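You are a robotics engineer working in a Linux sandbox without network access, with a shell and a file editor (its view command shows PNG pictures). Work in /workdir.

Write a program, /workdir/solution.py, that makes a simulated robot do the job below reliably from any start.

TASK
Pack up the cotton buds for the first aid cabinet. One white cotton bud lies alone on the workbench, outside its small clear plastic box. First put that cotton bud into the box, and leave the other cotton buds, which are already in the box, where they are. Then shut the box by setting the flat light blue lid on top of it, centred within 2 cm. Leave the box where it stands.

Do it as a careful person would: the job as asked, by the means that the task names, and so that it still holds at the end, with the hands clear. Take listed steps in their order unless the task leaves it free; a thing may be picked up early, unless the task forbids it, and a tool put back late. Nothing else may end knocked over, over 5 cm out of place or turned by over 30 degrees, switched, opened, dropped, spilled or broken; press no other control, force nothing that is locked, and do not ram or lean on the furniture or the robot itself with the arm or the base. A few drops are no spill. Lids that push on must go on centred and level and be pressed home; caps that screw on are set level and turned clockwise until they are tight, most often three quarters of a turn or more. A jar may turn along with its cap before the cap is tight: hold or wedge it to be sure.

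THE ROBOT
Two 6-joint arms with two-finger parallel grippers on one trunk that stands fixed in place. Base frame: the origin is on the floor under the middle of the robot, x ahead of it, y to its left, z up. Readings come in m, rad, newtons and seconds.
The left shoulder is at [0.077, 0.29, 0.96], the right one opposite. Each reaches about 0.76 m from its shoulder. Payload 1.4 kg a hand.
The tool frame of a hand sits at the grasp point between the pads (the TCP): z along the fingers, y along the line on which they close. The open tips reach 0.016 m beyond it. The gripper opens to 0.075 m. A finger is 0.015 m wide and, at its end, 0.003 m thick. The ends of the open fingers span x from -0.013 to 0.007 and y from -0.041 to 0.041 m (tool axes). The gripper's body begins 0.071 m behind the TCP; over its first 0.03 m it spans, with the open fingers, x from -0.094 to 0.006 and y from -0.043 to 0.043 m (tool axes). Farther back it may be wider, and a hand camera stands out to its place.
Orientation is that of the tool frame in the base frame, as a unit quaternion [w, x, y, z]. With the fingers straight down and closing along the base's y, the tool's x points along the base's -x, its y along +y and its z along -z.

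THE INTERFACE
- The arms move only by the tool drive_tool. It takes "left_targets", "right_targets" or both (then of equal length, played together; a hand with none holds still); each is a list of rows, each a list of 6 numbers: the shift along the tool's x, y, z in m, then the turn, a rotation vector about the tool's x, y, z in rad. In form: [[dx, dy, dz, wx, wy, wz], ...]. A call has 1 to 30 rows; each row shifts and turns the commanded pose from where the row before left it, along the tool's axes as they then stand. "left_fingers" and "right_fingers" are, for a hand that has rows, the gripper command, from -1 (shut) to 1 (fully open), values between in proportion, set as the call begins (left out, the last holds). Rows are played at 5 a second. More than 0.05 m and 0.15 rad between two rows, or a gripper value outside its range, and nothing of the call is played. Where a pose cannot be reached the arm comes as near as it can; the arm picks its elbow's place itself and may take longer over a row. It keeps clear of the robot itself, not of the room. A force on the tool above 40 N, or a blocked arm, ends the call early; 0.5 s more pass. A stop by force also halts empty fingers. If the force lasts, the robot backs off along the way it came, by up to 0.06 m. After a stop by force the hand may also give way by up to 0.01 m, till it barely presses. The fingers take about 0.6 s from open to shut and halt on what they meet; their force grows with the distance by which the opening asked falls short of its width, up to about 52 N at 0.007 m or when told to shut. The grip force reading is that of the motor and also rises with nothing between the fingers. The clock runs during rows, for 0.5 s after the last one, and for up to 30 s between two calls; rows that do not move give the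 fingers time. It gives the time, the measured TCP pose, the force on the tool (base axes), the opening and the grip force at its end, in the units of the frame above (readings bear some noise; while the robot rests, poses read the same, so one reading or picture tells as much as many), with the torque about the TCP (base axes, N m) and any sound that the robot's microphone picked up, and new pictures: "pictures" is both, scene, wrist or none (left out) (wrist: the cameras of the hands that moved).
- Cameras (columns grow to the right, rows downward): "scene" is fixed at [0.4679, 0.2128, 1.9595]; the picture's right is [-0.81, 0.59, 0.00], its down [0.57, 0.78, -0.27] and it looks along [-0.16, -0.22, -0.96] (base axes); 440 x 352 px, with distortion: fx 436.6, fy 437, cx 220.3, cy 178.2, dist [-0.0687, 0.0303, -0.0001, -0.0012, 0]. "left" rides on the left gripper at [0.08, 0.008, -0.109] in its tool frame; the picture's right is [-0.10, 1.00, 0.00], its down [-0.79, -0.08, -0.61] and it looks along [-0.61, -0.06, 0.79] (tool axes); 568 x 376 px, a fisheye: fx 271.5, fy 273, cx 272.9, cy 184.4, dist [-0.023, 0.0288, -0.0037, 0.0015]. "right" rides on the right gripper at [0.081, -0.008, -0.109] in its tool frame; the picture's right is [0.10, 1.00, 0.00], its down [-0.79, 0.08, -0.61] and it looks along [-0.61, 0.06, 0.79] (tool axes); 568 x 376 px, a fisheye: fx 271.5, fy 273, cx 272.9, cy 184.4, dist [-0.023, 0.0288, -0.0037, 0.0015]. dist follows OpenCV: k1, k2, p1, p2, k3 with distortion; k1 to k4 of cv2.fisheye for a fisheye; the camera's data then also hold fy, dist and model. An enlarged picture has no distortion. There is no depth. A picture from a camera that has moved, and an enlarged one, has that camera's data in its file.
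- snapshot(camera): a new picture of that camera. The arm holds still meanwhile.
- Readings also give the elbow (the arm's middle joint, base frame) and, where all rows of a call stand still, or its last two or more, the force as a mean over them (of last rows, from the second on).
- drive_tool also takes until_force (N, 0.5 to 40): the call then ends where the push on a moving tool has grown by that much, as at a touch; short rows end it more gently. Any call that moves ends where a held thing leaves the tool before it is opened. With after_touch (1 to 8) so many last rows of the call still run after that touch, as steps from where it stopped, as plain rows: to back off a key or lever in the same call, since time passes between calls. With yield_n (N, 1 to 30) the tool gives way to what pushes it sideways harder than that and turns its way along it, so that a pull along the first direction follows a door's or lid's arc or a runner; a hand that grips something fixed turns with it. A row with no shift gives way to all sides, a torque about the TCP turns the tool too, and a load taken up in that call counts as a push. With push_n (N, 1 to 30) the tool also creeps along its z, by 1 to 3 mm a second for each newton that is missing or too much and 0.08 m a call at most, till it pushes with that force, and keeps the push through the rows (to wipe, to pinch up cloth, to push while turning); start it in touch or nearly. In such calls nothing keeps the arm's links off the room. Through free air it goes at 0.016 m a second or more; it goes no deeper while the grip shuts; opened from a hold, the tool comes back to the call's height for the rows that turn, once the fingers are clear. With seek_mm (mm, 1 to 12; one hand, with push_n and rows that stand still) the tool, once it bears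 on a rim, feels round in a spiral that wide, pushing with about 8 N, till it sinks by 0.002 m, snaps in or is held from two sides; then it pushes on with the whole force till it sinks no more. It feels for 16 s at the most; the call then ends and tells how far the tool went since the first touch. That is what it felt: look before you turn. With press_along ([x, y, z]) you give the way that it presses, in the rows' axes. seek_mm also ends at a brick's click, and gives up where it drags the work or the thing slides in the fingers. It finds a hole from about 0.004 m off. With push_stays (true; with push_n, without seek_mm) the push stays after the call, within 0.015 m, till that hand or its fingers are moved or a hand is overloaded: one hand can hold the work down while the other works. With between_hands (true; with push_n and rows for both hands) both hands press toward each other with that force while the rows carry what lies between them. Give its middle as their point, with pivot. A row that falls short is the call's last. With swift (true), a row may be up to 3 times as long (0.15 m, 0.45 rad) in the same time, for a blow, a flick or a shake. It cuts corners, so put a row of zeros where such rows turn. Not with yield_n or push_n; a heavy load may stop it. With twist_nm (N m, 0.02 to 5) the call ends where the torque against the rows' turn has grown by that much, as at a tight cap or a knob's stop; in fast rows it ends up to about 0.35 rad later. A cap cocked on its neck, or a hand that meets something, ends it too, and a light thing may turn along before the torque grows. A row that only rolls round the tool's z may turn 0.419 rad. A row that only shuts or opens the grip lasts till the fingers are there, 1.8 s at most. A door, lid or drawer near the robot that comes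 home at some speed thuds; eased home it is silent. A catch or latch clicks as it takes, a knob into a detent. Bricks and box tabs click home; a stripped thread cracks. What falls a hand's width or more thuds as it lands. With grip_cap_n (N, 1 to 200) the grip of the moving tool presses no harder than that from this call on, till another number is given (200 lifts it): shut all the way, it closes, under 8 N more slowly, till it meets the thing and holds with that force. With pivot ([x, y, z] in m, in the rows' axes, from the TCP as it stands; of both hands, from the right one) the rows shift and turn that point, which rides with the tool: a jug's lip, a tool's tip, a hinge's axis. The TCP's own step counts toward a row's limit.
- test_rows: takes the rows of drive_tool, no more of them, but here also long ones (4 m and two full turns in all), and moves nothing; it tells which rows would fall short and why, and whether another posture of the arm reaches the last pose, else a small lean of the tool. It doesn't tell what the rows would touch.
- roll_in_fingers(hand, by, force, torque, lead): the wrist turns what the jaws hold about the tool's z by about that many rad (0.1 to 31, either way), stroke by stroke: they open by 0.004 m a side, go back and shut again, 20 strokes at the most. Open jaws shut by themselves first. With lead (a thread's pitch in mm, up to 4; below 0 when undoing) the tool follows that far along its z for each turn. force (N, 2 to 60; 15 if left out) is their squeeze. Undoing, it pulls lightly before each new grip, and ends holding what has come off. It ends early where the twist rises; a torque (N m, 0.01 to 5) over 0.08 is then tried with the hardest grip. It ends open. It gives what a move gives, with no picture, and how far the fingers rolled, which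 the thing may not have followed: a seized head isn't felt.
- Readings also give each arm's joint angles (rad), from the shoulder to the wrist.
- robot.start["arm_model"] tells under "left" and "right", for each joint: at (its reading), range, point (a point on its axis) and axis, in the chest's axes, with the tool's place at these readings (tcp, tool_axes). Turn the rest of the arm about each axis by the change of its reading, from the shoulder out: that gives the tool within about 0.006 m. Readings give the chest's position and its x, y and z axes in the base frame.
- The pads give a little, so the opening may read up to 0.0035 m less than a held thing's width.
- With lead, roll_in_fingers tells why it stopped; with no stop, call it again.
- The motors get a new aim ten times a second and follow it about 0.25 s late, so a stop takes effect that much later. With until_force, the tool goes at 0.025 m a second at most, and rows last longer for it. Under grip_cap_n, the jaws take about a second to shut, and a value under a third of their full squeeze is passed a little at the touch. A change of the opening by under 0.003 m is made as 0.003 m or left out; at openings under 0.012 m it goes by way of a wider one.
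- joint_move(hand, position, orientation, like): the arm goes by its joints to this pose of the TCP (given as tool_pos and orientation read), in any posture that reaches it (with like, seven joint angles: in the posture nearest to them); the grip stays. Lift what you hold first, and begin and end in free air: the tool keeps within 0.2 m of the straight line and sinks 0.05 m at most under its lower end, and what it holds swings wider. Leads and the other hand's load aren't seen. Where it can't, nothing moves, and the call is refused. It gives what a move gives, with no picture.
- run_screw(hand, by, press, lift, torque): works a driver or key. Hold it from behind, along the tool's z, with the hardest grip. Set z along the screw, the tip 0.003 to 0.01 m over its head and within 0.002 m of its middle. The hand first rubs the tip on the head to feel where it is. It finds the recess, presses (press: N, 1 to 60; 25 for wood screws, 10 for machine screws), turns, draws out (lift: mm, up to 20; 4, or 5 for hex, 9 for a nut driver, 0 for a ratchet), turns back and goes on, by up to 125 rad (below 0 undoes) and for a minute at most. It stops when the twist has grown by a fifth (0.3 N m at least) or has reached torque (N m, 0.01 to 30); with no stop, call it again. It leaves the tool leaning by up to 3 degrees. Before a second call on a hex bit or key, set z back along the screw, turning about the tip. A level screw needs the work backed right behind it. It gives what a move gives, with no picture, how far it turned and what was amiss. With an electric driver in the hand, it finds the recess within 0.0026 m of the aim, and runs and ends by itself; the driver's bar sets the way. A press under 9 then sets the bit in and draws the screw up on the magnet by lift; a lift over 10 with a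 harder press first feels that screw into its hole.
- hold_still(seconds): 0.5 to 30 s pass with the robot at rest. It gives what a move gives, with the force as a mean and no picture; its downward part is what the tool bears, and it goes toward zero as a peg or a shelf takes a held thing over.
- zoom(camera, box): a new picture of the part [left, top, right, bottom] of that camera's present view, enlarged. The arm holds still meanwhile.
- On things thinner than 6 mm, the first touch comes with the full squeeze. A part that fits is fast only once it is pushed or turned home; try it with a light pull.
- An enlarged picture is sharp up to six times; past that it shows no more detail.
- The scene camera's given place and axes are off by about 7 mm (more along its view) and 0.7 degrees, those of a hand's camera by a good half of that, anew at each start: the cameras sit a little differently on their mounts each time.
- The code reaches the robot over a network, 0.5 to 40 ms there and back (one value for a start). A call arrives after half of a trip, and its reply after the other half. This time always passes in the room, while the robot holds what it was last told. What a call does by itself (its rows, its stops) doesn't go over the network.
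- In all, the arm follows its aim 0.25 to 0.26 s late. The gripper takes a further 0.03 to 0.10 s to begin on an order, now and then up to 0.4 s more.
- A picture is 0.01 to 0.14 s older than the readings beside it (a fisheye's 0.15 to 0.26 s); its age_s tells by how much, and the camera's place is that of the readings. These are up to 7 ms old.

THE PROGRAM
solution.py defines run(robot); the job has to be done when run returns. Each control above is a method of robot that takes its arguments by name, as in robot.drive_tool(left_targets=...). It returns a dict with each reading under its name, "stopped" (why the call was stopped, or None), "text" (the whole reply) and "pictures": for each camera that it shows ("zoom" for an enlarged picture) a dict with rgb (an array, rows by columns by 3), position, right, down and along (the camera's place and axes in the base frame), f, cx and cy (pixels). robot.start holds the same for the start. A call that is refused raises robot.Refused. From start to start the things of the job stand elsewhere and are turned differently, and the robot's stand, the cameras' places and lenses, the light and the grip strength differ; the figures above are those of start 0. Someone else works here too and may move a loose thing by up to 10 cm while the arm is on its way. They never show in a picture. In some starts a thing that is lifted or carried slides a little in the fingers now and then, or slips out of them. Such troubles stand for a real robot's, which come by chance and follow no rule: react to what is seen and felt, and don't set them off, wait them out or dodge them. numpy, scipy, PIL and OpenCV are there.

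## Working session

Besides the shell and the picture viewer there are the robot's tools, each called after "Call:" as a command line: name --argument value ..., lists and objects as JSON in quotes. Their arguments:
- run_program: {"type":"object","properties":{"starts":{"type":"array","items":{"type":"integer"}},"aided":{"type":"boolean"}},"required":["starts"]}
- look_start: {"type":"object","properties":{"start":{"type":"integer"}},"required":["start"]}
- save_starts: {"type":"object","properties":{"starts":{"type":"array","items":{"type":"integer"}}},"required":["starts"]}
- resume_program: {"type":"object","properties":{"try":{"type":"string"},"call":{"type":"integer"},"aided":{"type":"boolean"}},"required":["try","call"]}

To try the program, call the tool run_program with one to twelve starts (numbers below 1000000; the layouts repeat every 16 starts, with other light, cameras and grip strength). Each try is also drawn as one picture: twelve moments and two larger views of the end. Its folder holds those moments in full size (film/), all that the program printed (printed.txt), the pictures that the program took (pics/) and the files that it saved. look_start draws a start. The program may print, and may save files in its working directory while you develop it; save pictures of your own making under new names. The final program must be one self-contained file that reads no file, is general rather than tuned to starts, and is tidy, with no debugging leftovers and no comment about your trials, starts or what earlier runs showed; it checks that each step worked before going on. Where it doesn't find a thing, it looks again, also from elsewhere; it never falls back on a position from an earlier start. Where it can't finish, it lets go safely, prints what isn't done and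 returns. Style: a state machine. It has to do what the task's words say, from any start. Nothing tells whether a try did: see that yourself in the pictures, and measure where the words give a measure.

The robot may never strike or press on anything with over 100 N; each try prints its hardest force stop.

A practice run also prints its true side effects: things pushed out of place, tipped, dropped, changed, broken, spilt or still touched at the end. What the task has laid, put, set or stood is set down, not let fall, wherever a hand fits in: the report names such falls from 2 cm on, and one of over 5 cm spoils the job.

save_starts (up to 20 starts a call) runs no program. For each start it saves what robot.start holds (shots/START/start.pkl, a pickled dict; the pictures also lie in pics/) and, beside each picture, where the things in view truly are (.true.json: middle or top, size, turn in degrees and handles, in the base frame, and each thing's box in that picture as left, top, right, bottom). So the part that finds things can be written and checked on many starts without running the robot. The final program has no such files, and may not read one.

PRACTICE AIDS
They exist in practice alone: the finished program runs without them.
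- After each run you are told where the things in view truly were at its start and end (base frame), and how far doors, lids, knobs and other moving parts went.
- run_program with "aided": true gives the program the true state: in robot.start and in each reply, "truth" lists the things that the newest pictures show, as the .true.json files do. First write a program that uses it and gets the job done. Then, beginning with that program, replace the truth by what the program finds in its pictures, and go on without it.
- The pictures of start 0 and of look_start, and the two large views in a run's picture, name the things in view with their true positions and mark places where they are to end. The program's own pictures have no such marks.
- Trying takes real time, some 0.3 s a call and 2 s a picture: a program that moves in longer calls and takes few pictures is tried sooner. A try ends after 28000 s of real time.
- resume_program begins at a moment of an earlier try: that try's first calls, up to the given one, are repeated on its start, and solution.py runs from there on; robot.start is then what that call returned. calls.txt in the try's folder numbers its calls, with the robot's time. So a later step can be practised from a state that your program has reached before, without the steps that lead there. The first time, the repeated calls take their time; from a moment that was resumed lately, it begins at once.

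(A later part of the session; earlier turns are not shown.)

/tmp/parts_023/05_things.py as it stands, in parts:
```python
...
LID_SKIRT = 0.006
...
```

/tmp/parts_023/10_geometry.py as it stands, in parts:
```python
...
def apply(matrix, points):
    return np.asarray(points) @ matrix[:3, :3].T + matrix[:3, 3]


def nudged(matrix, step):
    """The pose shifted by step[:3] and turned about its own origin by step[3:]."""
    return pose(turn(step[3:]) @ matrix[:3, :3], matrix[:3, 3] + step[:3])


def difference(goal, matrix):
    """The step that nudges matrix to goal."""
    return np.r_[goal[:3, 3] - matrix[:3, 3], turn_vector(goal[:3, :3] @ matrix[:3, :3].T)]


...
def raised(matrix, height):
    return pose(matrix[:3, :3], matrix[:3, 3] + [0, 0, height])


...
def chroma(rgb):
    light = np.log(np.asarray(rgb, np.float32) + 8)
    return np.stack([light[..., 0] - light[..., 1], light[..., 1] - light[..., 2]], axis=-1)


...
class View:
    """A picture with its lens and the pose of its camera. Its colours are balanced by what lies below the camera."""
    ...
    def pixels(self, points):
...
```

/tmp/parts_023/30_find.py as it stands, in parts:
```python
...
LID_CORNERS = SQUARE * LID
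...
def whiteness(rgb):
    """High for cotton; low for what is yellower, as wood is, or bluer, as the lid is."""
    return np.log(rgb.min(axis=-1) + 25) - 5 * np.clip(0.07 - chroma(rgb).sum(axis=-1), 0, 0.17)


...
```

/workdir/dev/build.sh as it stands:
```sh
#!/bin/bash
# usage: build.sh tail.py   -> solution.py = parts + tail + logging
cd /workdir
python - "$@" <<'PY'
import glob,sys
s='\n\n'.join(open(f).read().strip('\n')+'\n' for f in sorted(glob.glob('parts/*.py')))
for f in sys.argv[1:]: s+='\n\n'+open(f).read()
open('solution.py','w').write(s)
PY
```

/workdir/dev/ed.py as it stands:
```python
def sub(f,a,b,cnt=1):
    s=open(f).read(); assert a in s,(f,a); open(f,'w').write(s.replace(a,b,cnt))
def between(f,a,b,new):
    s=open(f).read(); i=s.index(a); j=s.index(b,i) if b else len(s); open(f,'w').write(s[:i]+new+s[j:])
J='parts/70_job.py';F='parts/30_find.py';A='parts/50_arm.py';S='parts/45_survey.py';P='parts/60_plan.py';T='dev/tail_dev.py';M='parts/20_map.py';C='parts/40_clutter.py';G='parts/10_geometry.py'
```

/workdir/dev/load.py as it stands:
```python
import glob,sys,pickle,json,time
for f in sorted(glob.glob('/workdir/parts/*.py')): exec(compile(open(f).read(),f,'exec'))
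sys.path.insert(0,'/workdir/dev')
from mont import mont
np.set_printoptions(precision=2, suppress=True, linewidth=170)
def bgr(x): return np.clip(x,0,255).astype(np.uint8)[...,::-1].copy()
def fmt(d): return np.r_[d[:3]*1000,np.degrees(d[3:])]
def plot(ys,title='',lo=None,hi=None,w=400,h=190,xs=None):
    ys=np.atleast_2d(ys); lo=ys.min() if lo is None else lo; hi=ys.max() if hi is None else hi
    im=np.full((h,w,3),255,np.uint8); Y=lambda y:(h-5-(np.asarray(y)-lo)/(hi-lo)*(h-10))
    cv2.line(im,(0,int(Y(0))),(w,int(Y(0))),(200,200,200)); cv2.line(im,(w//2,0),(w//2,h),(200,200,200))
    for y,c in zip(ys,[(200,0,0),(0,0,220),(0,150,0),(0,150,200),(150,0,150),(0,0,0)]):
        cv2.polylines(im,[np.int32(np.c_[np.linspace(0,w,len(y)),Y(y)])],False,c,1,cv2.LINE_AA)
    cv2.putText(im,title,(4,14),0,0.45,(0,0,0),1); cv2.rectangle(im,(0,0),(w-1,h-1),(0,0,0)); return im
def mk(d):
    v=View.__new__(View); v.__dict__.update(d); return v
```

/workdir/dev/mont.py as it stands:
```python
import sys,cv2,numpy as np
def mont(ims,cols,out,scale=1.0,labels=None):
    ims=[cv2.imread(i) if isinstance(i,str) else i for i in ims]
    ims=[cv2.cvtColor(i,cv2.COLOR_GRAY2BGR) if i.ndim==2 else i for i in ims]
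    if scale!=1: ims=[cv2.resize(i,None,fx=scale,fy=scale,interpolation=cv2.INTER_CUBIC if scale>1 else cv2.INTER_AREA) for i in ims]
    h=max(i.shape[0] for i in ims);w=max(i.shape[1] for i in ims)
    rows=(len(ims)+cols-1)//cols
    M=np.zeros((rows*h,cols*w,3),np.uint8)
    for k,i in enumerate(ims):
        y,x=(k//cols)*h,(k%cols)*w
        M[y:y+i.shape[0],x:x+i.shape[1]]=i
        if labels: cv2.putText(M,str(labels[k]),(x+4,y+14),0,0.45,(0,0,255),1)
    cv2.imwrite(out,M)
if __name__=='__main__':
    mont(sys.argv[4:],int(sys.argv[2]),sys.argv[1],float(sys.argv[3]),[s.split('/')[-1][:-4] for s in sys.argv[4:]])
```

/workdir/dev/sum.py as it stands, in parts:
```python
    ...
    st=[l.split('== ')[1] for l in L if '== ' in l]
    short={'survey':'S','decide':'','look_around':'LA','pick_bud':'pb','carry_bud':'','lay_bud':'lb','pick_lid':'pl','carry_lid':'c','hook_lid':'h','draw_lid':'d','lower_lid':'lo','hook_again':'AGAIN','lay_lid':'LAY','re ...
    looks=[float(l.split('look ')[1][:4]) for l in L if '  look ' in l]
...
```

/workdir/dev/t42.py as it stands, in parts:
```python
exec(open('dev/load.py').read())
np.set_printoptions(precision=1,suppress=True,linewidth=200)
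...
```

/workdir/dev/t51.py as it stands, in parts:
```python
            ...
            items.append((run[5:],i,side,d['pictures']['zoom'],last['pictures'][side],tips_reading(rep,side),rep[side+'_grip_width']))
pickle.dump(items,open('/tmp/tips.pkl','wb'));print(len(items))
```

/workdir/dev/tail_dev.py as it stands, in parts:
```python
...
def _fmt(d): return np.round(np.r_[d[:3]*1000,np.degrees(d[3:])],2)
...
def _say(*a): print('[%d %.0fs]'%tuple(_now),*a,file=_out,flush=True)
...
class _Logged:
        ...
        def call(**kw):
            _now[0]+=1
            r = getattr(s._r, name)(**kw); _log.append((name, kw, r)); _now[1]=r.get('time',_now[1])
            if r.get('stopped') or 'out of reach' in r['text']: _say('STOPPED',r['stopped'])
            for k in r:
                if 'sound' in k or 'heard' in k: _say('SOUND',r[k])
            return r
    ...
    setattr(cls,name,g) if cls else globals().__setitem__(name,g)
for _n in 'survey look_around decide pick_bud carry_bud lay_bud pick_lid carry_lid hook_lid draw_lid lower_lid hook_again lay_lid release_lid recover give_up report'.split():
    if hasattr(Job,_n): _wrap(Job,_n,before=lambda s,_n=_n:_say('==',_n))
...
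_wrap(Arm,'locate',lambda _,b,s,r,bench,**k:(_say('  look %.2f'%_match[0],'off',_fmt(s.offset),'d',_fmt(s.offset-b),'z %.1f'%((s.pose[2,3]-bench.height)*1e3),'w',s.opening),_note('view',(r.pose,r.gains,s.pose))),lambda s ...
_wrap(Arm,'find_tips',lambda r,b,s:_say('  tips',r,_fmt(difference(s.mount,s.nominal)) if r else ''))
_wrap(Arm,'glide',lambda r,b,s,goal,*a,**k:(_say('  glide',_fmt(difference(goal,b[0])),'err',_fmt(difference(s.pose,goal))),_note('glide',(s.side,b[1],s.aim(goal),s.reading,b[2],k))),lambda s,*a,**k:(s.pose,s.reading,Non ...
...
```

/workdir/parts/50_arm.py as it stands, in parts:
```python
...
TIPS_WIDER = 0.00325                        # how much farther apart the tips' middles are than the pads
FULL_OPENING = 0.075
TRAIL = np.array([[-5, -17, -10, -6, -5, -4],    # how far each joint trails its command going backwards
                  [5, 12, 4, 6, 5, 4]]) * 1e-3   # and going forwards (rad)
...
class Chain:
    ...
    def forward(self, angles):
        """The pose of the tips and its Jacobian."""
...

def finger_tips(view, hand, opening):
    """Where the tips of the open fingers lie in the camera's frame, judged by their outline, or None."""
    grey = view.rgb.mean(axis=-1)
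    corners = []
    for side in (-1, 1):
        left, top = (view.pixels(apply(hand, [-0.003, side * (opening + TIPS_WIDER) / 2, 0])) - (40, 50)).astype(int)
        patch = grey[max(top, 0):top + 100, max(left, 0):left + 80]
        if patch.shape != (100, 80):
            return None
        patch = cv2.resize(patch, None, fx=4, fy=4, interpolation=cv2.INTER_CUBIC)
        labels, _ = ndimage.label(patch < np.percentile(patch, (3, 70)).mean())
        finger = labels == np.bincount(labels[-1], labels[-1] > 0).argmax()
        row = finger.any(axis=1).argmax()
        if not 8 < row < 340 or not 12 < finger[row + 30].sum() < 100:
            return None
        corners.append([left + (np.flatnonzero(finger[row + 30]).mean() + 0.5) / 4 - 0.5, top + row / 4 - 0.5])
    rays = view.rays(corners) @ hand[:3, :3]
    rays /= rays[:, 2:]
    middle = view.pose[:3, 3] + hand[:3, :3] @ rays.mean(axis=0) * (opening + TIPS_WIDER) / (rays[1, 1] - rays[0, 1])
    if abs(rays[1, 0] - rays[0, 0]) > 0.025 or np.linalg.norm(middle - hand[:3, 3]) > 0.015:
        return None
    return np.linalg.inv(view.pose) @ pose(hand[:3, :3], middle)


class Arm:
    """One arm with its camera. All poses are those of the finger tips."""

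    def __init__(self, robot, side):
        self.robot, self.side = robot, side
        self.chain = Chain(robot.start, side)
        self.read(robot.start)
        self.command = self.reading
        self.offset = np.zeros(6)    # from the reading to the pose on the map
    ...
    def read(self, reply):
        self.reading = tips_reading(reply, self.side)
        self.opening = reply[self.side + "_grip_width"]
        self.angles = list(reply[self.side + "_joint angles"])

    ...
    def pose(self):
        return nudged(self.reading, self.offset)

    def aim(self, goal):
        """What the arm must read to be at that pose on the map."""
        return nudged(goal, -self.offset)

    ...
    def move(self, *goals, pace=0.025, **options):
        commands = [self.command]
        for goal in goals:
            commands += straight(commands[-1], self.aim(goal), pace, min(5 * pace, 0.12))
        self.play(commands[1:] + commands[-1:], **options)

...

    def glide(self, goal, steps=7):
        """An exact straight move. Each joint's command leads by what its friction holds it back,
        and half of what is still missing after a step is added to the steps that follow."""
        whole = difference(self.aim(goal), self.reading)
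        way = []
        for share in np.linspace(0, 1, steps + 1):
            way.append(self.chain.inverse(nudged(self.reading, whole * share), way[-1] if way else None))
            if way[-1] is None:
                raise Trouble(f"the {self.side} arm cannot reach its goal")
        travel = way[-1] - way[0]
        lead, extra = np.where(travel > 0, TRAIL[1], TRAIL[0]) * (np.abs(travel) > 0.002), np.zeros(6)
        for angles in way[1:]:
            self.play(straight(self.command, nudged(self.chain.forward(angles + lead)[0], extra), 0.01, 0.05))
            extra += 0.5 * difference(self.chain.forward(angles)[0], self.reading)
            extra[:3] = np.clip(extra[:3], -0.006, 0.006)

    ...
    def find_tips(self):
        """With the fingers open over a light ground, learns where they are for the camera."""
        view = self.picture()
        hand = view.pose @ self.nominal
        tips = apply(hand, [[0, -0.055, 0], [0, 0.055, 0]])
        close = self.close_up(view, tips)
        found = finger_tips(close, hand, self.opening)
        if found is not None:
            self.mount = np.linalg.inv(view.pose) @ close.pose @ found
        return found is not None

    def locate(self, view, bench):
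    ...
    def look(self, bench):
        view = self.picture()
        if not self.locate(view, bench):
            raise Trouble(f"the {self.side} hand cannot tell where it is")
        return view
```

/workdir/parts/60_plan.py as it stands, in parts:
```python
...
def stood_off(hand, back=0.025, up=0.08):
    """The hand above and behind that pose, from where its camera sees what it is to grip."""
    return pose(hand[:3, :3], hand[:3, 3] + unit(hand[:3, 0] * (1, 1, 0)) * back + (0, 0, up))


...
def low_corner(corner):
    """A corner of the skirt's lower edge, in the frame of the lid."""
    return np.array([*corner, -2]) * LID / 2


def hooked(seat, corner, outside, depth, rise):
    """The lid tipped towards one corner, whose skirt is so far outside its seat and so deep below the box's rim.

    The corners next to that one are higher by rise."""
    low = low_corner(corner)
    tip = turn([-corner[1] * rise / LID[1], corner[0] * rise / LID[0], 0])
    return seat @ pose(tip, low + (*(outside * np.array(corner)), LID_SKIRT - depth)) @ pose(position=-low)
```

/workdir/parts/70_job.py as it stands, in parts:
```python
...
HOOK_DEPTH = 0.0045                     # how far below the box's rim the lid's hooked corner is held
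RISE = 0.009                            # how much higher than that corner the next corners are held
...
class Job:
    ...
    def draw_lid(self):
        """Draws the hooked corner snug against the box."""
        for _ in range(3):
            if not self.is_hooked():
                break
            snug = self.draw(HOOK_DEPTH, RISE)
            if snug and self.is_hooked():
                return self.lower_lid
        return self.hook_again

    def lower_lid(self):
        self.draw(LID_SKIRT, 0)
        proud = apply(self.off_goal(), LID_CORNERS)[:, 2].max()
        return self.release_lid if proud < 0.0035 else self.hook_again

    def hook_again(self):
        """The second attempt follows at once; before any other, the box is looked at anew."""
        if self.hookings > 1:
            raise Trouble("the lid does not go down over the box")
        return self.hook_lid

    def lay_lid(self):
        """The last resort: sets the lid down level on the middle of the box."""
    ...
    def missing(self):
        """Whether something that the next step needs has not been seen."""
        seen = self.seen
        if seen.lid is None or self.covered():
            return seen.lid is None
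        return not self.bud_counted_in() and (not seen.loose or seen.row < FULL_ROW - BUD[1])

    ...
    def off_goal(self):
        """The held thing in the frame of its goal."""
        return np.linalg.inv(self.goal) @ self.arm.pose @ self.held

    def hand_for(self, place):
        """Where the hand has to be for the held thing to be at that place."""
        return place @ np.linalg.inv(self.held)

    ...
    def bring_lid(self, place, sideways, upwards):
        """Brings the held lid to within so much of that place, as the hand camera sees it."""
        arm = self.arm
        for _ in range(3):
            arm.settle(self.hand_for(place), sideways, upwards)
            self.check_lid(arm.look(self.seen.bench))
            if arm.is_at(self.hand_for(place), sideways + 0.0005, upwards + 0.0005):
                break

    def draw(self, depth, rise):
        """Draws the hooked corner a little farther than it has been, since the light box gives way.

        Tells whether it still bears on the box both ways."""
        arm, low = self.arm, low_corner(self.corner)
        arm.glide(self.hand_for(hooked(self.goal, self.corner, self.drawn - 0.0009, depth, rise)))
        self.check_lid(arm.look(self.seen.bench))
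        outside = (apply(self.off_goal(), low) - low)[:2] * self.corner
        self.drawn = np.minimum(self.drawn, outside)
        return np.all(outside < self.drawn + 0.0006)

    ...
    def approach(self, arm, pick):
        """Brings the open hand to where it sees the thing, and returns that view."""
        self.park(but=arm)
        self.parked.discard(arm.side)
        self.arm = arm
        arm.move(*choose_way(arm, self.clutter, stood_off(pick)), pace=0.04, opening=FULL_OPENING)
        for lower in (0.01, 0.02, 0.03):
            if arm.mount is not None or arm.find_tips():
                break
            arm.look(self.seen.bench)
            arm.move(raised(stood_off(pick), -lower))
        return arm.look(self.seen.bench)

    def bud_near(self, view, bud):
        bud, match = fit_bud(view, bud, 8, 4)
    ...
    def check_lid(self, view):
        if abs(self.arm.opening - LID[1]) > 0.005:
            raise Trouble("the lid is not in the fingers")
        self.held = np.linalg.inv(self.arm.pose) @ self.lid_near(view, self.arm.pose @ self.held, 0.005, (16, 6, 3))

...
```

View /tmp/a.png

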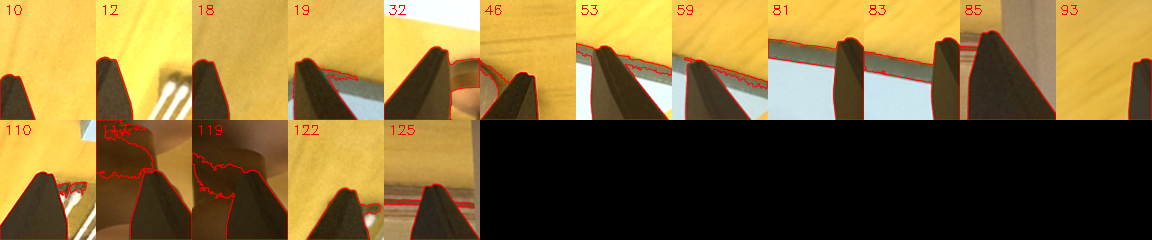

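```bash
cd /workdir && cp -r parts /tmp/parts_027 && python - <<'EOF'
exec(open('dev/ed.py').read())
between(A,'def finger_tips(','class Arm:','''def finger_tips(view, hand, opening):
    """Where the tips of the open fingers lie in the camera's frame, or None if their outline is not clean."""
    grey = view.rgb.mean(axis=-1)
    corners = []
    for side in (-1, 1):
        left, top = (view.pixels(apply(hand, [-0.003, side * (opening + TIPS_WIDER) / 2, 0])) - 55).astype(int)
        patch = grey[max(top, 0):top + 110, max(left, 0):left + 110]
        if patch.shape != (110, 110):
            return None
        patch = cv2.resize(patch, None, fx=4, fy=4, interpolation=cv2.INTER_CUBIC)
        labels, _ = ndimage.label(patch < np.percentile(patch, (2, 70)).mean())
        finger = labels == np.bincount(labels[-1], labels[-1] > 0).argmax()
        row = finger.any(axis=1).argmax()
        if not 8 < row < 400 or any(abs(finger[row + down].sum() - width) > 10 for down, width in TIP_OUTLINE):
            return None
        corners.append([left + (np.flatnonzero(finger[row + 30]).mean() + 0.5) / 4 - 0.5, top + row / 4 - 0.5])
    rays = view.rays(corners) @ hand[:3, :3]
    rays /= rays[:, 2:]
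    middle = view.pose[:3, 3] + hand[:3, :3] @ rays.mean(axis=0) * (opening + TIPS_WIDER) / (rays[1, 1] - rays[0, 1])
    if abs(rays[1, 0] - rays[0, 0]) > 0.025 or np.linalg.norm(middle - hand[:3, 3]) > 0.025:
        return None
    return np.linalg.inv(view.pose) @ pose(hand[:3, :3], middle)


''')
sub(A,"FULL_OPENING = 0.075\n","TIP_OUTLINE = ((5, 31), (15, 64), (30, 79))  # a finger's width so far below its tip, in quarter pixels of a close-up\nFULL_OPENING = 0.075\n")
sub(A,"            self.mount = np.linalg.inv(view.pose) @ close.pose @ found\n        return found is not None\n","            self.mount = np.linalg.inv(view.pose) @ close.pose @ found\n")
between(J,"        for lower in (0.01, 0.02, 0.03):","        return arm.look(self.seen.bench)\n\n    def bud_near",'''        for lower, swing in ((0.01, 0), (0.02, 0.15), (0.02, -0.15), (0.01, 0.3), (0, 0)):
            arm.find_tips()
            if arm.mount is not None:
                break
            arm.look(self.seen.bench)
            arm.move(nudged(stood_off(pick), np.array([0, 0, -lower, 0, 0, swing])))
''')
sub(T,"_say('  tips',r,_fmt(difference(s.mount,s.nominal)) if r else '')","_say('  tips',_fmt(difference(s.mount,s.nominal)) if s.mount is not None else None)")
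EOF
cat > dev/t53.py <<'EOF'
exec(open('dev/load.py').read())
new=finger_tips
src=open('/tmp/parts_027/50_arm.py').read();exec(src[src.index('def finger_tips'):src.index('class Arm:')])
items=pickle.load(open('/tmp/tips.pkl','rb'));ds=[]
for run,i,side,z,snap,hand,opening in items:
    v=View(snap);view=View(z,v.gains);a=finger_tips(view,hand,opening);b=new(view,hand,opening)
    f=lambda r:None if r is None else ((view.pose@r)[:3,3]-hand[:3,3])@v.pose[:3,:3]*1e3
    if a is None or b is None or np.abs(f(a)-f(b)).max()>0.3: print(run,side,f(a),f(b))
    if b is not None: ds.append(f(b))
print(len(items),len(ds),np.std(ds,axis=0),np.abs(ds).max(axis=0))
EOF
python dev/t53.py; python dev/t42.py '026_*' '027_*'
```

```text
014_start1 left [-5.08  1.92 -2.6 ] [-5.18  1.99 -3.03]
017_start13 right [-3.76  4.27 -9.64] None
018_start1009 left None None
018_start1011 left None None
023_start1009 left None None
023_start1011 left None None
023_start1019 left None None
023_start1023 left [ 4.75  2.6  -4.51] [ 5.01  2.71 -5.5 ]
027_start3014 right None None
027_start3014 right [-5.36 -3.02 13.63] None
79 71 [2.77 2.38 3.8 ] [ 6.26  5.27 11.37]
start1016 l [-1 -1]      along [-0.9 -1.1 -0.2 -0.  -0.3  0.6  0.8] across [1.7 0.7 0.1 0.2 0.5 0.1 0.2] z [ 1.  0. -0.  1.  0.  0.  1.]
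start1017 l [-1 -1]      along [-0.5  0.7 -0.2 -0.4 -0.2 -1.1 -0.5] across [ 1.1  0.7 -0.3 -0.1 -0.3 -0.5  0.2] z [ 1. -0. -0.  0.  0. -1.  0.]
start1021 l [-1 -1]      along [-0.1  0.3 -0.7  0.6  0.2 -0.6  0.4] across [-0.2 -0.3  0.3 -0.  -0.  -0.5  0.1] z [ 1.  1.  1. -0.  1.  1.  1.]
start1022 l [-1  1]      along [ 1.   0.1  0.4 -0.1 -0.1 -0.   0.1] across [-0.2  0.1 -0.  -1.3  0.6  0.4  0.1] z [ 0.  0.  1.  0. -1. -1.  0.]
start3008 l [-1 -1]      along [ 0.2 -0.2 -0.9 -0.3  0.3  0.   0.1] across [ 1.   0.5  0.7  0.1 -0.1 -0.7  0.6] z [-0.  1.  1.  1.  0. -0.  1.]
start3011 l [-1  1]      along [ 1.6  0.5 -0.   0.5  0.5 -0.2 -0.1] across [-0.4  0.3 -0.2 -1.6 -1.1 -0.   0.6] z [ 0. -0.  1.  2.  2. -0.  1.]
start1021 l [-1 -1]      along [-1.6 -0.2  0.4  0.6  1.  -0.1  0.4] across [ 0.6  0.  -0.8  0.3  0.6  0.1  0.4] z [ 1.  1.  0.  2.  0. -0.  0.]
start3009 l [-1  1]      along [ 0.8  1.3  0.4 -0.7  0.7  0.3  0.5] across [-0.4 -0.9 -0.2  0.9  0.1 -1.  -0.9] z [-1.  1.  1.  0.  1.  1.  1.]
start3010 l [-1  1]      along [ 1.1  1.2  0.1  1.1 -0.  -0.3  0.2] across [ 0.9 -0.  -0.1 -0.4  0.5 -0.2 -0.5] z [-1.  1.  0.  1.  1.  1.  1.]
start3012 l [-1  1]      along [ 1.   0.3  0.7  0.  -0.2  0.5 -0.6] across [-0.7  0.5  0.7  0.2  0.   0.3 -1. ] z [-1.  0.  1.  0.  1.  0.  0.]
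start3013 r [-1 -1]      along [0.  0.7 0.6 0.1 0.4 0.7 0.9] across [-0.8 -0.8  0.1 -0.8  0.1 -0.5 -0.7] z [2. 0. 2. 0. 0. 0. 1.]
start3014 l [-1 -1] FAIL along [0.  0.5 0.3 0.1 1.4 2.2 2.2] across [ 0.9  0.7 -0.1 -0.2  0.4  2.2  2.8] z [-0.  0.  0.  1.  2.  3.  5.]
start3014 l [-1 -1] FAIL along [-0.3 -0.1 -0.3  0.8  1.1  1.4  2.1] across [1.6 1.7 0.3 0.4 0.5 1.1 1.4] z [ 1.  0. -0.  1.  2.  4.  5.]
start3014 l [-1 -1]      along [-0.4 -0.5 -0.1 -0.7  0.3 -0.3 -0.1] across [ 0.   1.2  0.5  1.1 -0.2 -0.5 -0.5] z [-0.  2. -0. -1.  0.  0.  0.]
start3015 l [-1  1] FAIL along [0.4 1.  0.9 1.1 1.  1.3 1.4] across [ 1.1  0.2 -0.3 -0.8 -1.1 -1.3 -1.4] z [0. 0. 0. 2. 3. 5. 6.]
start3015 l [-1  1]      along [1.6 0.4 0.8 0.4 0.1 0.4 0.5] across [-0.3  0.2  0.7 -0.5  0.2 -0.3 -0.6] z [ 1.  1.  1. -0. -0.  1.  1.]
start3019 r [-1 -1]      along [ 1.4  0.3 -0.1 -0.7 -0.1  0.5  0.3] across [-1.5 -0.6 -0.5 -0.1 -0.1  0.2  0.1] z [0. 1. 0. 1. 0. 1. 1.]
```

```bash
cd /workdir && python - <<'EOF'
exec(open('dev/ed.py').read())
between(A,'    def glide(self','        whole = difference(self.aim(goal)','''    def glide(self, goal, steps=7, onward=()):
        """An exact straight move. Each joint's command leads by what its friction holds it back, and half of
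        what is missing after a step is added to the next ones, but never against the onward directions."""
''')
sub(A,'''            extra += 0.5 * difference(self.chain.forward(angles)[0], self.reading)
''','''            missing = difference(self.chain.forward(angles)[0], self.reading)
            for direction in onward:
                missing[:3] -= min(0, missing[:3] @ direction) * direction
            extra += 0.5 * missing
''')
sub(J,"snug = self.draw(HOOK_DEPTH, RISE)","snug = self.draw(0.0009, HOOK_DEPTH, RISE)")
between(J,"    def lower_lid(self):","    def hook_again",'''    def lower_lid(self):
        """Levels the lid while it keeps drawing, so that the far sides of its skirt clear the box."""
        self.draw(0.004, LID_SKIRT, 0)
        proud = apply(self.off_goal(), LID_CORNERS)[:, 2].max()
        return self.centre_lid if proud < 0.0035 else self.hook_again

    def centre_lid(self):
        """Takes the box back by the few millimetres that the lid has drawn it along."""
        self.arm.glide(self.hand_for(raised(self.goal, 0.0005)), steps=5)
        return self.release_lid

''')
between(J,"    def draw(self","        self.check_lid(arm.look(self.seen.bench))\n        outside",'''    def draw(self, farther, depth, rise):
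        """Draws the hooked corner farther than it has been, since the light box gives way.

        Tells whether it still bears on the box both ways."""
        arm, low = self.arm, low_corner(self.corner)
        place = hooked(self.goal, self.corner, self.drawn - farther, depth, rise)
        arm.glide(self.hand_for(place), onward=-(self.goal[:3, :2] * self.corner).T)
''')
sub(T,"lower_lid hook_again","lower_lid centre_lid hook_again")
sub('dev/sum.py',"'lower_lid':'lo',","'lower_lid':'lo','centre_lid':'ce',")
EOF
cat dev/t30.py; python - <<'EOF'
import pickle
L=pickle.load(open('/workdir/runs/027_start3019/log.pkl','rb'))
for n,k,d in L:
    if n=='snapshot' and k['camera']=='scene':
        t=d['truth'];t=t if isinstance(t,list) else t['things']
        for x in t:
            if x['name']!='cotton bud': print({a:b for a,b in x.items() if a not in('box','pixels')})
        break
EOF
dev/build.sh dev/tail_dev.py
```

```text
"""replays every scene survey of the logged runs through the present code"""
exec(open('dev/load.py').read())
def surveys(L):
    calls=[(n,k,d) for n,k,d in L if n in('snapshot','zoom') and k['camera']=='scene'];out=[]
    for c in calls:
        if c[0]=='snapshot': out.append([])
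        out[-1].append(c)
    return out
class R:
    def __init__(s,calls): s.calls=calls
    def snapshot(s,**k): return s.calls[0][2]
    def zoom(s,camera,box): return min(s.calls[1:],key=lambda c:np.abs(np.subtract(c[1]['box'],box)).sum())[2]
if __name__=='__main__':
  for run in sorted(sum((glob.glob('runs/'+a) for a in sys.argv[2:]),[])):
    L=pickle.load(open(run+'/log.pkl','rb'));s=None;o=[]
    for calls in surveys(L)[:int(sys.argv[1])]:
        s=Survey(R(calls),s);h=s.height
        o.append('%d/%.0f %s'%(len(s.boxed),s.row*1e3,[[int(x) for x in np.r_[b[:2,3]*1e3,(b[2,3]-h)*1e3]] for b in s.loose]))
    print(run[5:],' | '.join(o),flush=True)
{'name': 'cotton bud box', 'centre': [0.43, -0.12, 0.791], 'size': [0.086, 0.056, 0.022], 'yaw': -90.0, 'tilt': 0, 'foot_top_z': [0.78, 0.802]}
{'name': 'cotton bud box lid', 'centre': [0.56, -0.001, 0.784], 'size': [0.09, 0.06, 0.008], 'yaw': 0.0, 'tilt': 0, 'foot_top_z': [0.78, 0.787]}
{'name': 'spare shelf', 'centre': [0.43, 0.63, 0.789], 'size': [0.366, 0.138, 0.018], 'yaw': -89.0, 'tilt': 0, 'foot_top_z': [0.78, 0.798]}
{'name': 'wax tin', 'centre': [0.52, 0.3, 0.797], 'size': [0.096, 0.096, 0.034], 'yaw': -90.0, 'tilt': 0, 'foot_top_z': [0.78, 0.814]}
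{'name': 'wax applicator', 'centre': [0.49, 0.17, 0.807], 'size': [0.056, 0.056, 0.054], 'yaw': -90.0, 'tilt': 0, 'foot_top_z': [0.78, 0.834]}
```

Call:
run_program --starts '[3014,3015,3009,3012]' --aided true

```text
start 3014: the program ran to its end; ended at 292 s after 352 calls; force stops 0; side effects: none; picture: runs/030_start3014/film.png
truly, at the start (base frame, m): cotton bud middle [0.42, 0.1, 0.782], turned -60.0 degrees; cotton bud box middle [0.43, -0.12, 0.791], turned -90.0 degrees; cotton bud box lid middle [0.537, 0.06, 0.784], turned 0.0 degrees; cotton bud middle [0.409, -0.12, 0.784], turned -90.0 degrees; cotton bud middle [0.415, -0.122, 0.784], turned -90.0 degrees; cotton bud middle [0.421, -0.118, 0.784], turned -90.0 degrees; cotton bud middle [0.433, -0.121, 0.784], turned -90.0 degrees; cotton bud middle [0.439, -0.118, 0.784], turned -90.0 degrees; cotton bud middle [0.445, -0.122, 0.784], turned -90.0 degrees; cotton bud middle [0.451, -0.119, 0.784], turned -90.0 degrees; bandage roll middle [0.54, -0.135, 0.805]; bandage roll middle [0.53, -0.06, 0.805]; spare shelf middle [0.43, 0.63, 0.789], turned -89.0 degrees; wax tin middle [0.52, 0.3, 0.797], turned -90.0 degrees; lid middle [0.65, -0.08, 0.87], turned -90.0 degrees; pill bottle middle [0.65, -0.08, 0.828], turned -90.0 degrees
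truly, at the end (base frame, m): cotton bud middle [0.424, -0.123, 0.784], turned -90.0 degrees; cotton bud box middle [0.427, -0.123, 0.791], turned -90.0 degrees; cotton bud box lid middle [0.428, -0.122, 0.8], turned -90.0 degrees; spare shelf middle [0.43, 0.63, 0.789], turned -89.0 degrees; wax tin middle [0.52, 0.3, 0.797], turned -90.0 degrees; wax applicator middle [0.49, 0.17, 0.807], turned -90.0 degrees; cotton bud middle [0.406, -0.123, 0.784], turned -90.0 degrees; cotton bud middle [0.412, -0.125, 0.784], turned -90.0 degrees; cotton bud middle [0.418, -0.121, 0.784], turned -90.0 degrees
Trouble: the cotton bud is no longer where it was
Trouble: the cotton bud is not between the fingers
Trouble: the cotton bud has shifted in the fingers
Done: the cotton bud is in the box and the lid is on.

start 3015: the program ran to its end; ended at 207 s after 259 calls; force stops 0; side effects: none; picture: runs/030_start3015/film.png
truly, at the start (base frame, m): cotton bud middle [0.37, 0.1, 0.782], turned -60.0 degrees; cotton bud box middle [0.38, -0.12, 0.791], turned -90.0 degrees; cotton bud box lid middle [0.453, -0.001, 0.784], turned 0.0 degrees; cotton bud middle [0.359, -0.12, 0.784], turned -90.0 degrees; cotton bud middle [0.365, -0.122, 0.784], turned -90.0 degrees; cotton bud middle [0.371, -0.118, 0.784], turned -90.0 degrees; cotton bud middle [0.383, -0.121, 0.784], turned -90.0 degrees; cotton bud middle [0.389, -0.118, 0.784], turned -90.0 degrees; cotton bud middle [0.395, -0.122, 0.784], turned -90.0 degrees; cotton bud middle [0.401, -0.119, 0.784], turned -90.0 degrees; wax applicator middle [0.44, 0.17, 0.807], turned -90.0 degrees; bandage roll middle [0.49, -0.135, 0.805]; bandage roll middle [0.48, -0.06, 0.805]; wax tin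 middle [0.47, 0.3, 0.797], turned -90.0 degrees; box of gauze pads middle [0.6, 0.11, 0.832], turned -96.0 degrees; lid middle [0.6, -0.08, 0.87], turned -90.0 degrees
truly, at the end (base frame, m): cotton bud middle [0.373, -0.119, 0.784], turned -91.0 degrees; cotton bud box middle [0.376, -0.121, 0.791], turned -90.0 degrees; cotton bud box lid middle [0.377, -0.12, 0.8], turned -90.0 degrees; spare shelf middle [0.38, 0.63, 0.789], turned -89.0 degrees; wax tin middle [0.47, 0.3, 0.797], turned -90.0 degrees; wax applicator middle [0.44, 0.17, 0.807], turned -90.0 degrees; hinge middle [0.602, 0.526, 0.783], turned -80.0 degrees; brass screw middle [0.608, 0.42, 0.786], turned -42.0 degrees; brass screw middle [0.607, 0.391, 0.786], turned 67.0 degrees; brass screw middle [0.601, 0.364, 0.786], turned 176.0 degrees; screw tin middle [0.62, 0.39, 0.79], turned -98.0 degrees; hinge middle [0.6, 0.616, 0.783], turned -90.0 degrees; cotton bud middle [0.355, -0.121, 0.784], turned -91.0 degrees; brass screw middle [0.637, 0.417, 0.786], turned -76.0 degrees; brass screw middle [0.636, 0.386, 0.786], turned 33.0 degrees; brass screw middle [0.632, 0.36, 0.786], turned 142.0 degrees
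Trouble: the cotton bud is no longer where it was
Done: the cotton bud is in the box and the lid is on.

start 3009: the program ran to its end; ended at 173 s after 209 calls; force stops 0; side effects: none; picture: runs/030_start3009/film.png
truly, at the start (base frame, m): cotton bud middle [0.37, 0.1, 0.782], turned -60.0 degrees; cotton bud box middle [0.38, -0.12, 0.791], turned -90.0 degrees; cotton bud box lid middle [0.493, 0.019, 0.784], turned 0.0 degrees; cotton bud middle [0.359, -0.12, 0.784], turned -90.0 degrees; cotton bud middle [0.365, -0.122, 0.784], turned -90.0 degrees; cotton bud middle [0.371, -0.118, 0.784], turned -90.0 degrees; cotton bud middle [0.383, -0.121, 0.784], turned -90.0 degrees; cotton bud middle [0.389, -0.118, 0.784], turned -90.0 degrees; cotton bud middle [0.395, -0.122, 0.784], turned -90.0 degrees; cotton bud middle [0.401, -0.119, 0.784], turned -90.0 degrees; bandage roll middle [0.49, -0.135, 0.805]; bandage roll middle [0.48, -0.06, 0.805]; spare shelf middle [0.38, 0.63, 0.789], turned -89.0 degrees; wax tin middle [0.47, 0.3, 0.797], turned -90.0 degrees; lid middle [0.6, -0.08, 0.87], turned -90.0 degrees; pill bottle middle [0.6, -0.08, 0.828], turned -90.0 degrees
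truly, at the end (base frame, m): cotton bud middle [0.374, -0.123, 0.784], turned -90.0 degrees; cotton bud box middle [0.377, -0.124, 0.791], turned -90.0 degrees; cotton bud box lid middle [0.378, -0.123, 0.8], turned -90.0 degrees; spare shelf middle [0.38, 0.63, 0.789], turned -89.0 degrees; wax tin middle [0.47, 0.3, 0.797], turned -90.0 degrees; hinge middle [0.602, 0.526, 0.783], turned -80.0 degrees; wax applicator middle [0.44, 0.17, 0.807], turned -90.0 degrees; brass screw middle [0.608, 0.42, 0.786], turned -42.0 degrees; brass screw middle [0.607, 0.391, 0.786], turned 67.0 degrees; brass screw middle [0.601, 0.364, 0.786], turned 176.0 degrees; screw tin middle [0.62, 0.39, 0.79], turned -98.0 degrees; cotton bud middle [0.356, -0.124, 0.784], turned -90.0 degrees; hinge middle [0.6, 0.616, 0.783], turned -90.0 degrees; cotton bud middle [0.369, -0.122, 0.784], turned -90.0 degrees; cotton bud middle [0.381, -0.125, 0.784], turned -90.0 degrees; cotton bud middle [0.387, -0.122, 0.784], turned -90.0 degrees
Done: the cotton bud is in the box and the lid is on.

start 3012: the program ran to its end; ended at 199 s after 223 calls; force stops 0; side effects: none; picture: runs/030_start3012/film.png
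truly, at the start (base frame, m): cotton bud middle [0.42, 0.15, 0.782], turned -60.0 degrees; cotton bud box middle [0.43, -0.07, 0.791], turned -90.0 degrees; cotton bud box lid middle [0.515, 0.057, 0.784], turned 0.0 degrees; cotton bud middle [0.409, -0.07, 0.784], turned -90.0 degrees; cotton bud middle [0.415, -0.072, 0.784], turned -90.0 degrees; cotton bud middle [0.421, -0.068, 0.784], turned -90.0 degrees; wax applicator middle [0.49, 0.22, 0.807], turned -90.0 degrees; cotton bud middle [0.433, -0.071, 0.784], turned -90.0 degrees; cotton bud middle [0.439, -0.068, 0.784], turned -90.0 degrees; cotton bud middle [0.445, -0.072, 0.784], turned -90.0 degrees; cotton bud middle [0.451, -0.069, 0.784], turned -90.0 degrees; bandage roll middle [0.53, -0.01, 0.805]; bandage roll middle [0.54, -0.085, 0.805]; wax tin middle [0.52, 0.35, 0.797], turned -90.0 degrees; box of gauze pads middle [0.65, 0.16, 0.832], turned -96.0 degrees; lid middle [0.65, -0.03, 0.87], turned -90.0 degrees
truly, at the end (base frame, m): cotton bud middle [0.425, -0.072, 0.784], turned -91.0 degrees; cotton bud box middle [0.428, -0.073, 0.791], turned -91.0 degrees; cotton bud box lid middle [0.428, -0.072, 0.8], turned -90.0 degrees; spare shelf middle [0.43, 0.68, 0.789], turned -89.0 degrees; wax tin middle [0.52, 0.35, 0.797], turned -90.0 degrees; wax applicator middle [0.49, 0.22, 0.807], turned -90.0 degrees
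Done: the cotton bud is in the box and the lid is on.
```

```bash
cd /workdir && python dev/sum.py 030; python dev/t42.py '030_*'; grep -h -A12 "== lower_lid" runs/030_start30{14,15}/out.txt | grep -E "glide|REL|lid-goal|==" | cut -c1-200; sed -n 1,60p runs/030_start3014/out.txt | grep -vE "  way|rim|  lid " | cut -c1-150
```

```text
030_start3009 209 172s S LA pb lb S LA pl c h d lo ce r S end | look>=0.71 lidmin 0.83 box []
     grip left yaw -60 -> -90 lean 25 slide 0 | grip left yaw 0 -> -90 lean 35 slide 0 | glides 16 med err [0.4 0.5 0.7]
     draws ['[ 2. 2. 39.]', '[ 4. 2. 41.]', '[ 5. 3. 30.]', '[ 1. 0. 29.]', '[ 0. -1. 20.]']
030_start3012 223 199s S pb lb S pl c h d lo ce r S end | look>=0.47 lidmin 0.27 box []
     grip left yaw -60 -> -90 lean 25 slide 0 | grip left yaw -0 -> -90 lean 35 slide -32 | glides 21 med err [0.5 0.6 0.6]
     draws ['[ 1. 2. 38.]', '[ 4. 5. 39.]', '[ 5. 4. 31.]', '[ 0. 0. 30.]', '[-1. -1. 21.]']
030_start3015 259 207s S pb REC S pb lb S pl c h d lo ce r S end | look>=0.67 lidmin 0.83 box []
     grip left yaw -60 -> -90 lean 25 slide 0 | grip left yaw -60 -> -90 lean 30 slide 0 | grip left yaw 0 -> -90 lean 30 slide -32 | glides 24 med err [0.4 0.6 0.7]
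     [24 19s] TROUBLE the cotton bud is no longer where it was
     draws ['[ 1. 1. 40.]', '[ 3. 5. 38.]', '[ 3. 4. 31.]', '[ 2. 0. 31.]', '[ 0. 0. 28.]', '[ 0. -1. 20.]']
030_start3014 352 291s S pb REC S pb REC S pb REC S pb lb S pl c h d lo ce r S end | look>=0.70 lidmin 0.70 box []
     grip left yaw -60 -> -90 lean 35 slide 0 | grip right yaw 113 -> 90 lean 35 slide 0 | grip right yaw 113 -> 90 lean 35 slide 0 | grip right yaw 113 -> 90 lean 25 slide 0 | grip left yaw -0 -> -90 lean 35 slide -16 | glides 26 med err [0.6 0.6 1.1]
     [24 18s] TROUBLE the cotton bud is no longer where it was
     [63 50s] TROUBLE the cotton bud is not between the fingers
     [108 90s] TROUBLE the cotton bud has shifted in the fingers
     draws ['[ 1. 2. 40.]', '[ 3. 4. 39.]', '[ 4. 4. 30.]', '[ 1. 0. 31.]', '[ 1. 0. 28.]', '[-1. 0. 20.]']
start3009 l [-1  1]      along [0.4 0.8 0.5 0.2 0.9 0.8 1.3] across [ 0.5 -0.3  0.2  0.5  0.1 -0.1 -0.5] z [0. 0. 0. 0. 1. 1. 1.]
start3012 l [-1  1]      along [0.9 0.6 1.  0.8 0.7 1.  0.3] across [0.1 0.6 0.8 0.8 0.8 1.4 1.4] z [ 0.  1.  0.  0.  0.  0. -0.]
start3014 l [-1  1]      along [0.2 0.1 0.6 1.  0.5 1.3 1.9] across [-1.2 -1.2 -0.2  0.2 -0.8 -1.1 -1.3] z [1. 2. 1. 1. 0. 1. 1.]
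start3015 l [-1  1]      along [0.7 0.9 0.4 0.6 0.4 0.6 0.3] across [ 0.2  0.4  0.7  0.6  0.4  0.7 -0. ] z [ 1.  1.  0.  1. -0.  0. -0.]
[321 269s] == lower_lid
[328 275s]   glide [-4.99 -4.31 -6.67  5.82 -8.6  -0.39] err [ 1.26 -1.94  0.94 -0.33  0.09 -0.05]
[330 276s]   lid-goal [ 8.52 -4.29  0.58 -0.53 -0.14 -0.33]
[330 276s]   REL lid me [-4.32 -8.51 20.18] true [-1.  0. 20.] bias [-3.32 -8.51  0.18] tilt 0 box [0.426, -0.128, 0.791] -90.0 0
[330 276s] == centre_lid
[335 280s]   glide [ 4.28  8.52 -0.04  0.14 -0.53  0.33] err [ 1.29 -0.07  0.93  0.04 -0.02  0.09]
[335 280s] == release_lid
[339 284s] == survey
[228 183s] == lower_lid
[235 191s]   glide [-4.67 -4.47 -5.67  5.56 -8.81  0.05] err [ 0.04 -0.35 -0.11 -0.09  0.36  0.09]
[237 192s]   lid-goal [ 8.65 -7.59  0.3   0.03 -0.05 -0.02]
[237 192s]   REL lid me [-7.57 -8.67 19.9 ] true [ 0. -1. 20.] bias [-7.57 -7.67 -0.1 ] tilt 0 box [0.372, -0.127, 0.791] -90.0 0
[237 192s] == centre_lid
[242 196s]   glide [7.55 8.67 0.23 0.05 0.03 0.02] err [-0.57  0.65 -0.03  0.05  0.03 -0.12]
[242 196s] == release_lid
[246 200s] == survey
[0 0s] == survey
[15 5s]   h 0.7727863434390903 lid [541.77  64.4  779.99   0.    -0.    -0.2 ] box [ 433.8  -115.55  772.79    0.      0.     89.79] row 42.1 boxed [2
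[15 5s] == decide
[15 5s] == pick_bud
[15 5s]   grip left yaw -60 -> -90 lean 35 slide 0 cpu 0.3
[19 14s]   tips [ 3.9   2.45 11.41 -0.   -0.    0.  ]
[21 14s]   look 0.74 off [ 6.18  9.41 -8.16  0.65 -0.11 -1.33] d [ 6.18  9.41 -8.16  0.65 -0.11 -1.33] z 74.2 w 0.0749
[21 14s]   white 0.95 2535 [ 1.73 -0.46  0.09]
[24 18s]   look 0.74 off [ 7.19  9.63 -8.73  0.63 -0.19 -1.45] d [ 1.01  0.22 -0.57 -0.02 -0.08 -0.12] z 30.9 w 0.0163
[24 18s]   white 0.14 2535 [ 7.82 -0.73 -1.54]
[24 18s] TROUBLE the cotton bud is no longer where it was
[24 18s] == recover
[24 18s] == survey
[38 24s]   h 0.7727863434390903 lid [541.65  64.43 780.25   0.    -0.    -0.22] box [ 433.79 -115.53  772.79    0.      0.     89.78] row 42.1 boxed [
[38 24s] == decide
[38 24s] == pick_bud
[38 24s]   grip right yaw 113 -> 90 lean 35 slide 0 cpu 0.3
[42 34s]   tips [-0.13  1.05 -4.29  0.   -0.    0.  ]
[44 35s]   look 0.80 off [ 2.51  5.32 -3.78  2.27  0.28 -1.75] d [ 2.51  5.32 -3.78  2.27  0.28 -1.75] z 78.7 w 0.0749
[44 35s]   white 0.93 2535 [2.15 0.28 0.07]
[47 38s]   look 0.78 off [ 2.28  6.26 -4.94  2.33  0.35 -1.79] d [-0.24  0.93 -1.16  0.07  0.06 -0.04] z 32.5 w 0.0156
[47 38s]   white 0.96 2535 [-0.46 -0.01 -0.14]
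[54 44s]   glide [ -1.36  -2.41 -19.21  -0.84   0.4   -0.19] err [-0.99 -0.87 -0.91 -0.16  0.2  -0.07]
[61 49s]   glide [  0.99   0.87 -13.09   0.16  -0.2    0.07] err [ 0.63 -0.24  2.09 -0.04  0.11 -0.01]
[63 50s]   look 0.77 off [ 1.87  5.87 -4.92  2.37  0.52 -1.74] d [-0.4  -0.39  0.02  0.04  0.17  0.05] z 1.6 w 0.0156
[63 50s]   white 0.67 960 [-1.53  0.28  0.31]
[63 50s] TROUBLE the cotton bud is not between the fingers
[63 50s] == recover
[63 50s] == survey
[77 58s]   h 0.7727863434390903 lid [541.74  64.42 780.01   0.    -0.    -0.21] box [ 433.8  -115.55  772.79    0.      0.     89.78] row 42.1 boxed [
[77 58s] == decide
[77 58s] == pick_bud
[77 58s]   grip right yaw 113 -> 90 lean 35 slide 0 cpu 0.3
[81 68s]   tips [-0.07  1.18 -4.46  0.   -0.   -0.  ]
[83 68s]   look 0.81 off [ 2.27  5.76 -4.19  2.31  0.19 -1.87] d [ 0.4  -0.11  0.73 -0.07 -0.33 -0.13] z 84.6 w 0.0746
[83 68s]   white 0.92 2535 [ 2.27  0.27 -0.03]
[86 71s]   look 0.79 off [ 2.28  6.16 -5.32  2.44  0.36 -1.78] d [ 0.    0.4  -1.13  0.13  0.17  0.09] z 34.3 w 0.0158
[86 71s]   white 0.96 2535 [-0.46 -0.03 -0.01]
[93 77s]   glide [ -1.75  -1.16 -21.02  -0.64   0.57  -0.05] err [-1.16 -1.11 -1.8  -0.32  0.21  0.01]
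[100 82s]   glide [  1.16   1.11 -12.2    0.32  -0.21  -0.01] err [ 0.54  0.29  2.01  0.01 -0.14 -0.04]
[102 83s]   look 0.77 off [ 2.15  5.9  -5.08  2.42  0.53 -1.79] d [-0.13 -0.26  0.24 -0.02  0.17 -0.01] z 1.6 w 0.0158
[102 83s]   white 0.74 960 [-0.63 -0.52 -1.1 ]
[106 89s]   glide [ 0.    0.   38.54  0.    0.    0.  ] err [ 0.85  0.58  2.17  0.3  -0.2  -0.  ]
[108 90s]   look 0.78 off [ 2.    5.59 -5.48  2.37  0.41 -1.86] d [-0.15 -0.31 -0.4  -0.04 -0.13 -0.06] z 41.8 w 0.0014
[108 90s]   white 0.67 960 [5.5  2.03 3.63]
[108 90s] TROUBLE the cotton bud has shifted in the fingers
[108 90s] == recover
[112 93s]   look 0.79 off [ 1.7   6.27 -4.9   2.31  0.44 -1.76] d [-0.3   0.69  0.57 -0.07  0.03  0.09] z 43.4 w 0.0014
```

```bash
cd /workdir && cat > dev/pic.py <<'EOF'
"""pic.py run call... : montage of the pictures at these calls"""
exec(open('dev/load.py').read())
L=[c for c in pickle.load(open('runs/'+sys.argv[1]+'/log.pkl','rb')) if c[0]!='note']
ims=[bgr(next(iter(L[int(n)][2]['pictures'].values()))['rgb']) for n in sys.argv[2:]]
mont(ims,2,'/tmp/a.png',1,sys.argv[2:])
EOF
python dev/pic.py 030_start3014 47 63 102 108; sed -n 60,90p runs/030_start3014/out.txt | grep -E "white|REL" | cut -c1-150
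```

```text
[151 127s]   white 0.91 2535 [1.71 0.26 0.4 ]
[154 130s]   white 0.87 2535 [-0.47  0.07 -0.74]
[188 154s]   white 0.84 960 [-1.26 -1.07 -1.89]
[194 162s]   white 0.97 960 [-0.06  0.56  0.31]
```

View /tmp/a.png

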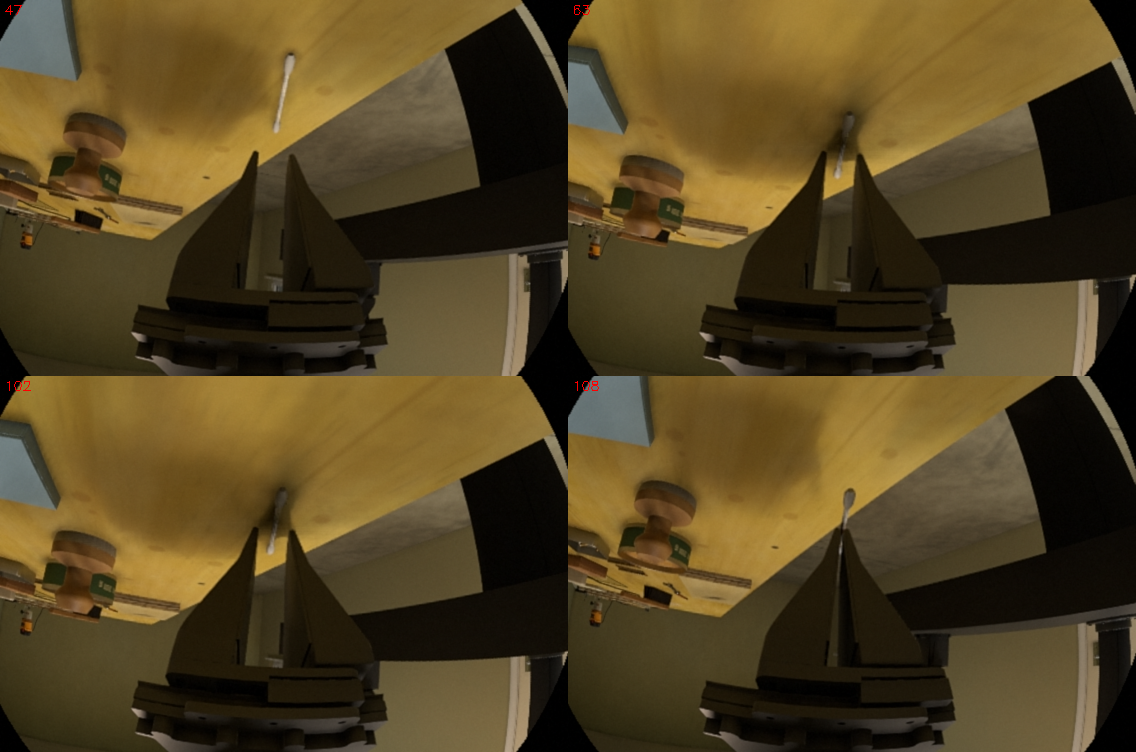

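```bash
cd /workdir && cat > dev/t54.py <<'EOF'
exec(open('dev/load.py').read())
L=[c for c in pickle.load(open('runs/'+sys.argv[1]+'/log.pkl','rb')) if c[0]!='note']
ims=[]
for n in sys.argv[2:]:
    v=View(next(iter(L[int(n)][2]['pictures'].values())));c=v.rgb[95:195,240:320]
    up=lambda x:cv2.resize(x,None,fx=3,fy=3,interpolation=cv2.INTER_NEAREST)
    g=lambda x:up(np.clip((x-3.3)*130,0,255).astype(np.uint8))
    ims+=[up(bgr(c*1.4)),g(whiteness(c)),g(np.log(c.min(axis=-1)+25))]
    s=chroma(c).sum(axis=-1);w=np.log(c.min(axis=-1)+25);m=w>np.percentile(w,98)
    print(n,v.gains,np.percentile(s[m],(5,25,50,75,95)),c[m].mean(axis=0))
mont(ims,6,'/tmp/a.png',1)
EOF
python dev/t54.py 030_start3014 47 63 102 108
```

```text
47 [1.   1.   0.99] [0.22 0.25 0.3  0.38 0.5 ] [179.71 160.88 128.23]
63 [1.   1.   1.02] [0.22 0.3  0.45 0.78 0.86] [165.8  141.89  96.29]
102 [1.   1.   1.02] [0.2  0.29 0.41 0.78 0.86] [167.41 144.24  99.71]
108 [1. 1. 1.] [0.14 0.27 0.31 0.52 0.83] [132.59 115.94  84.96]
```

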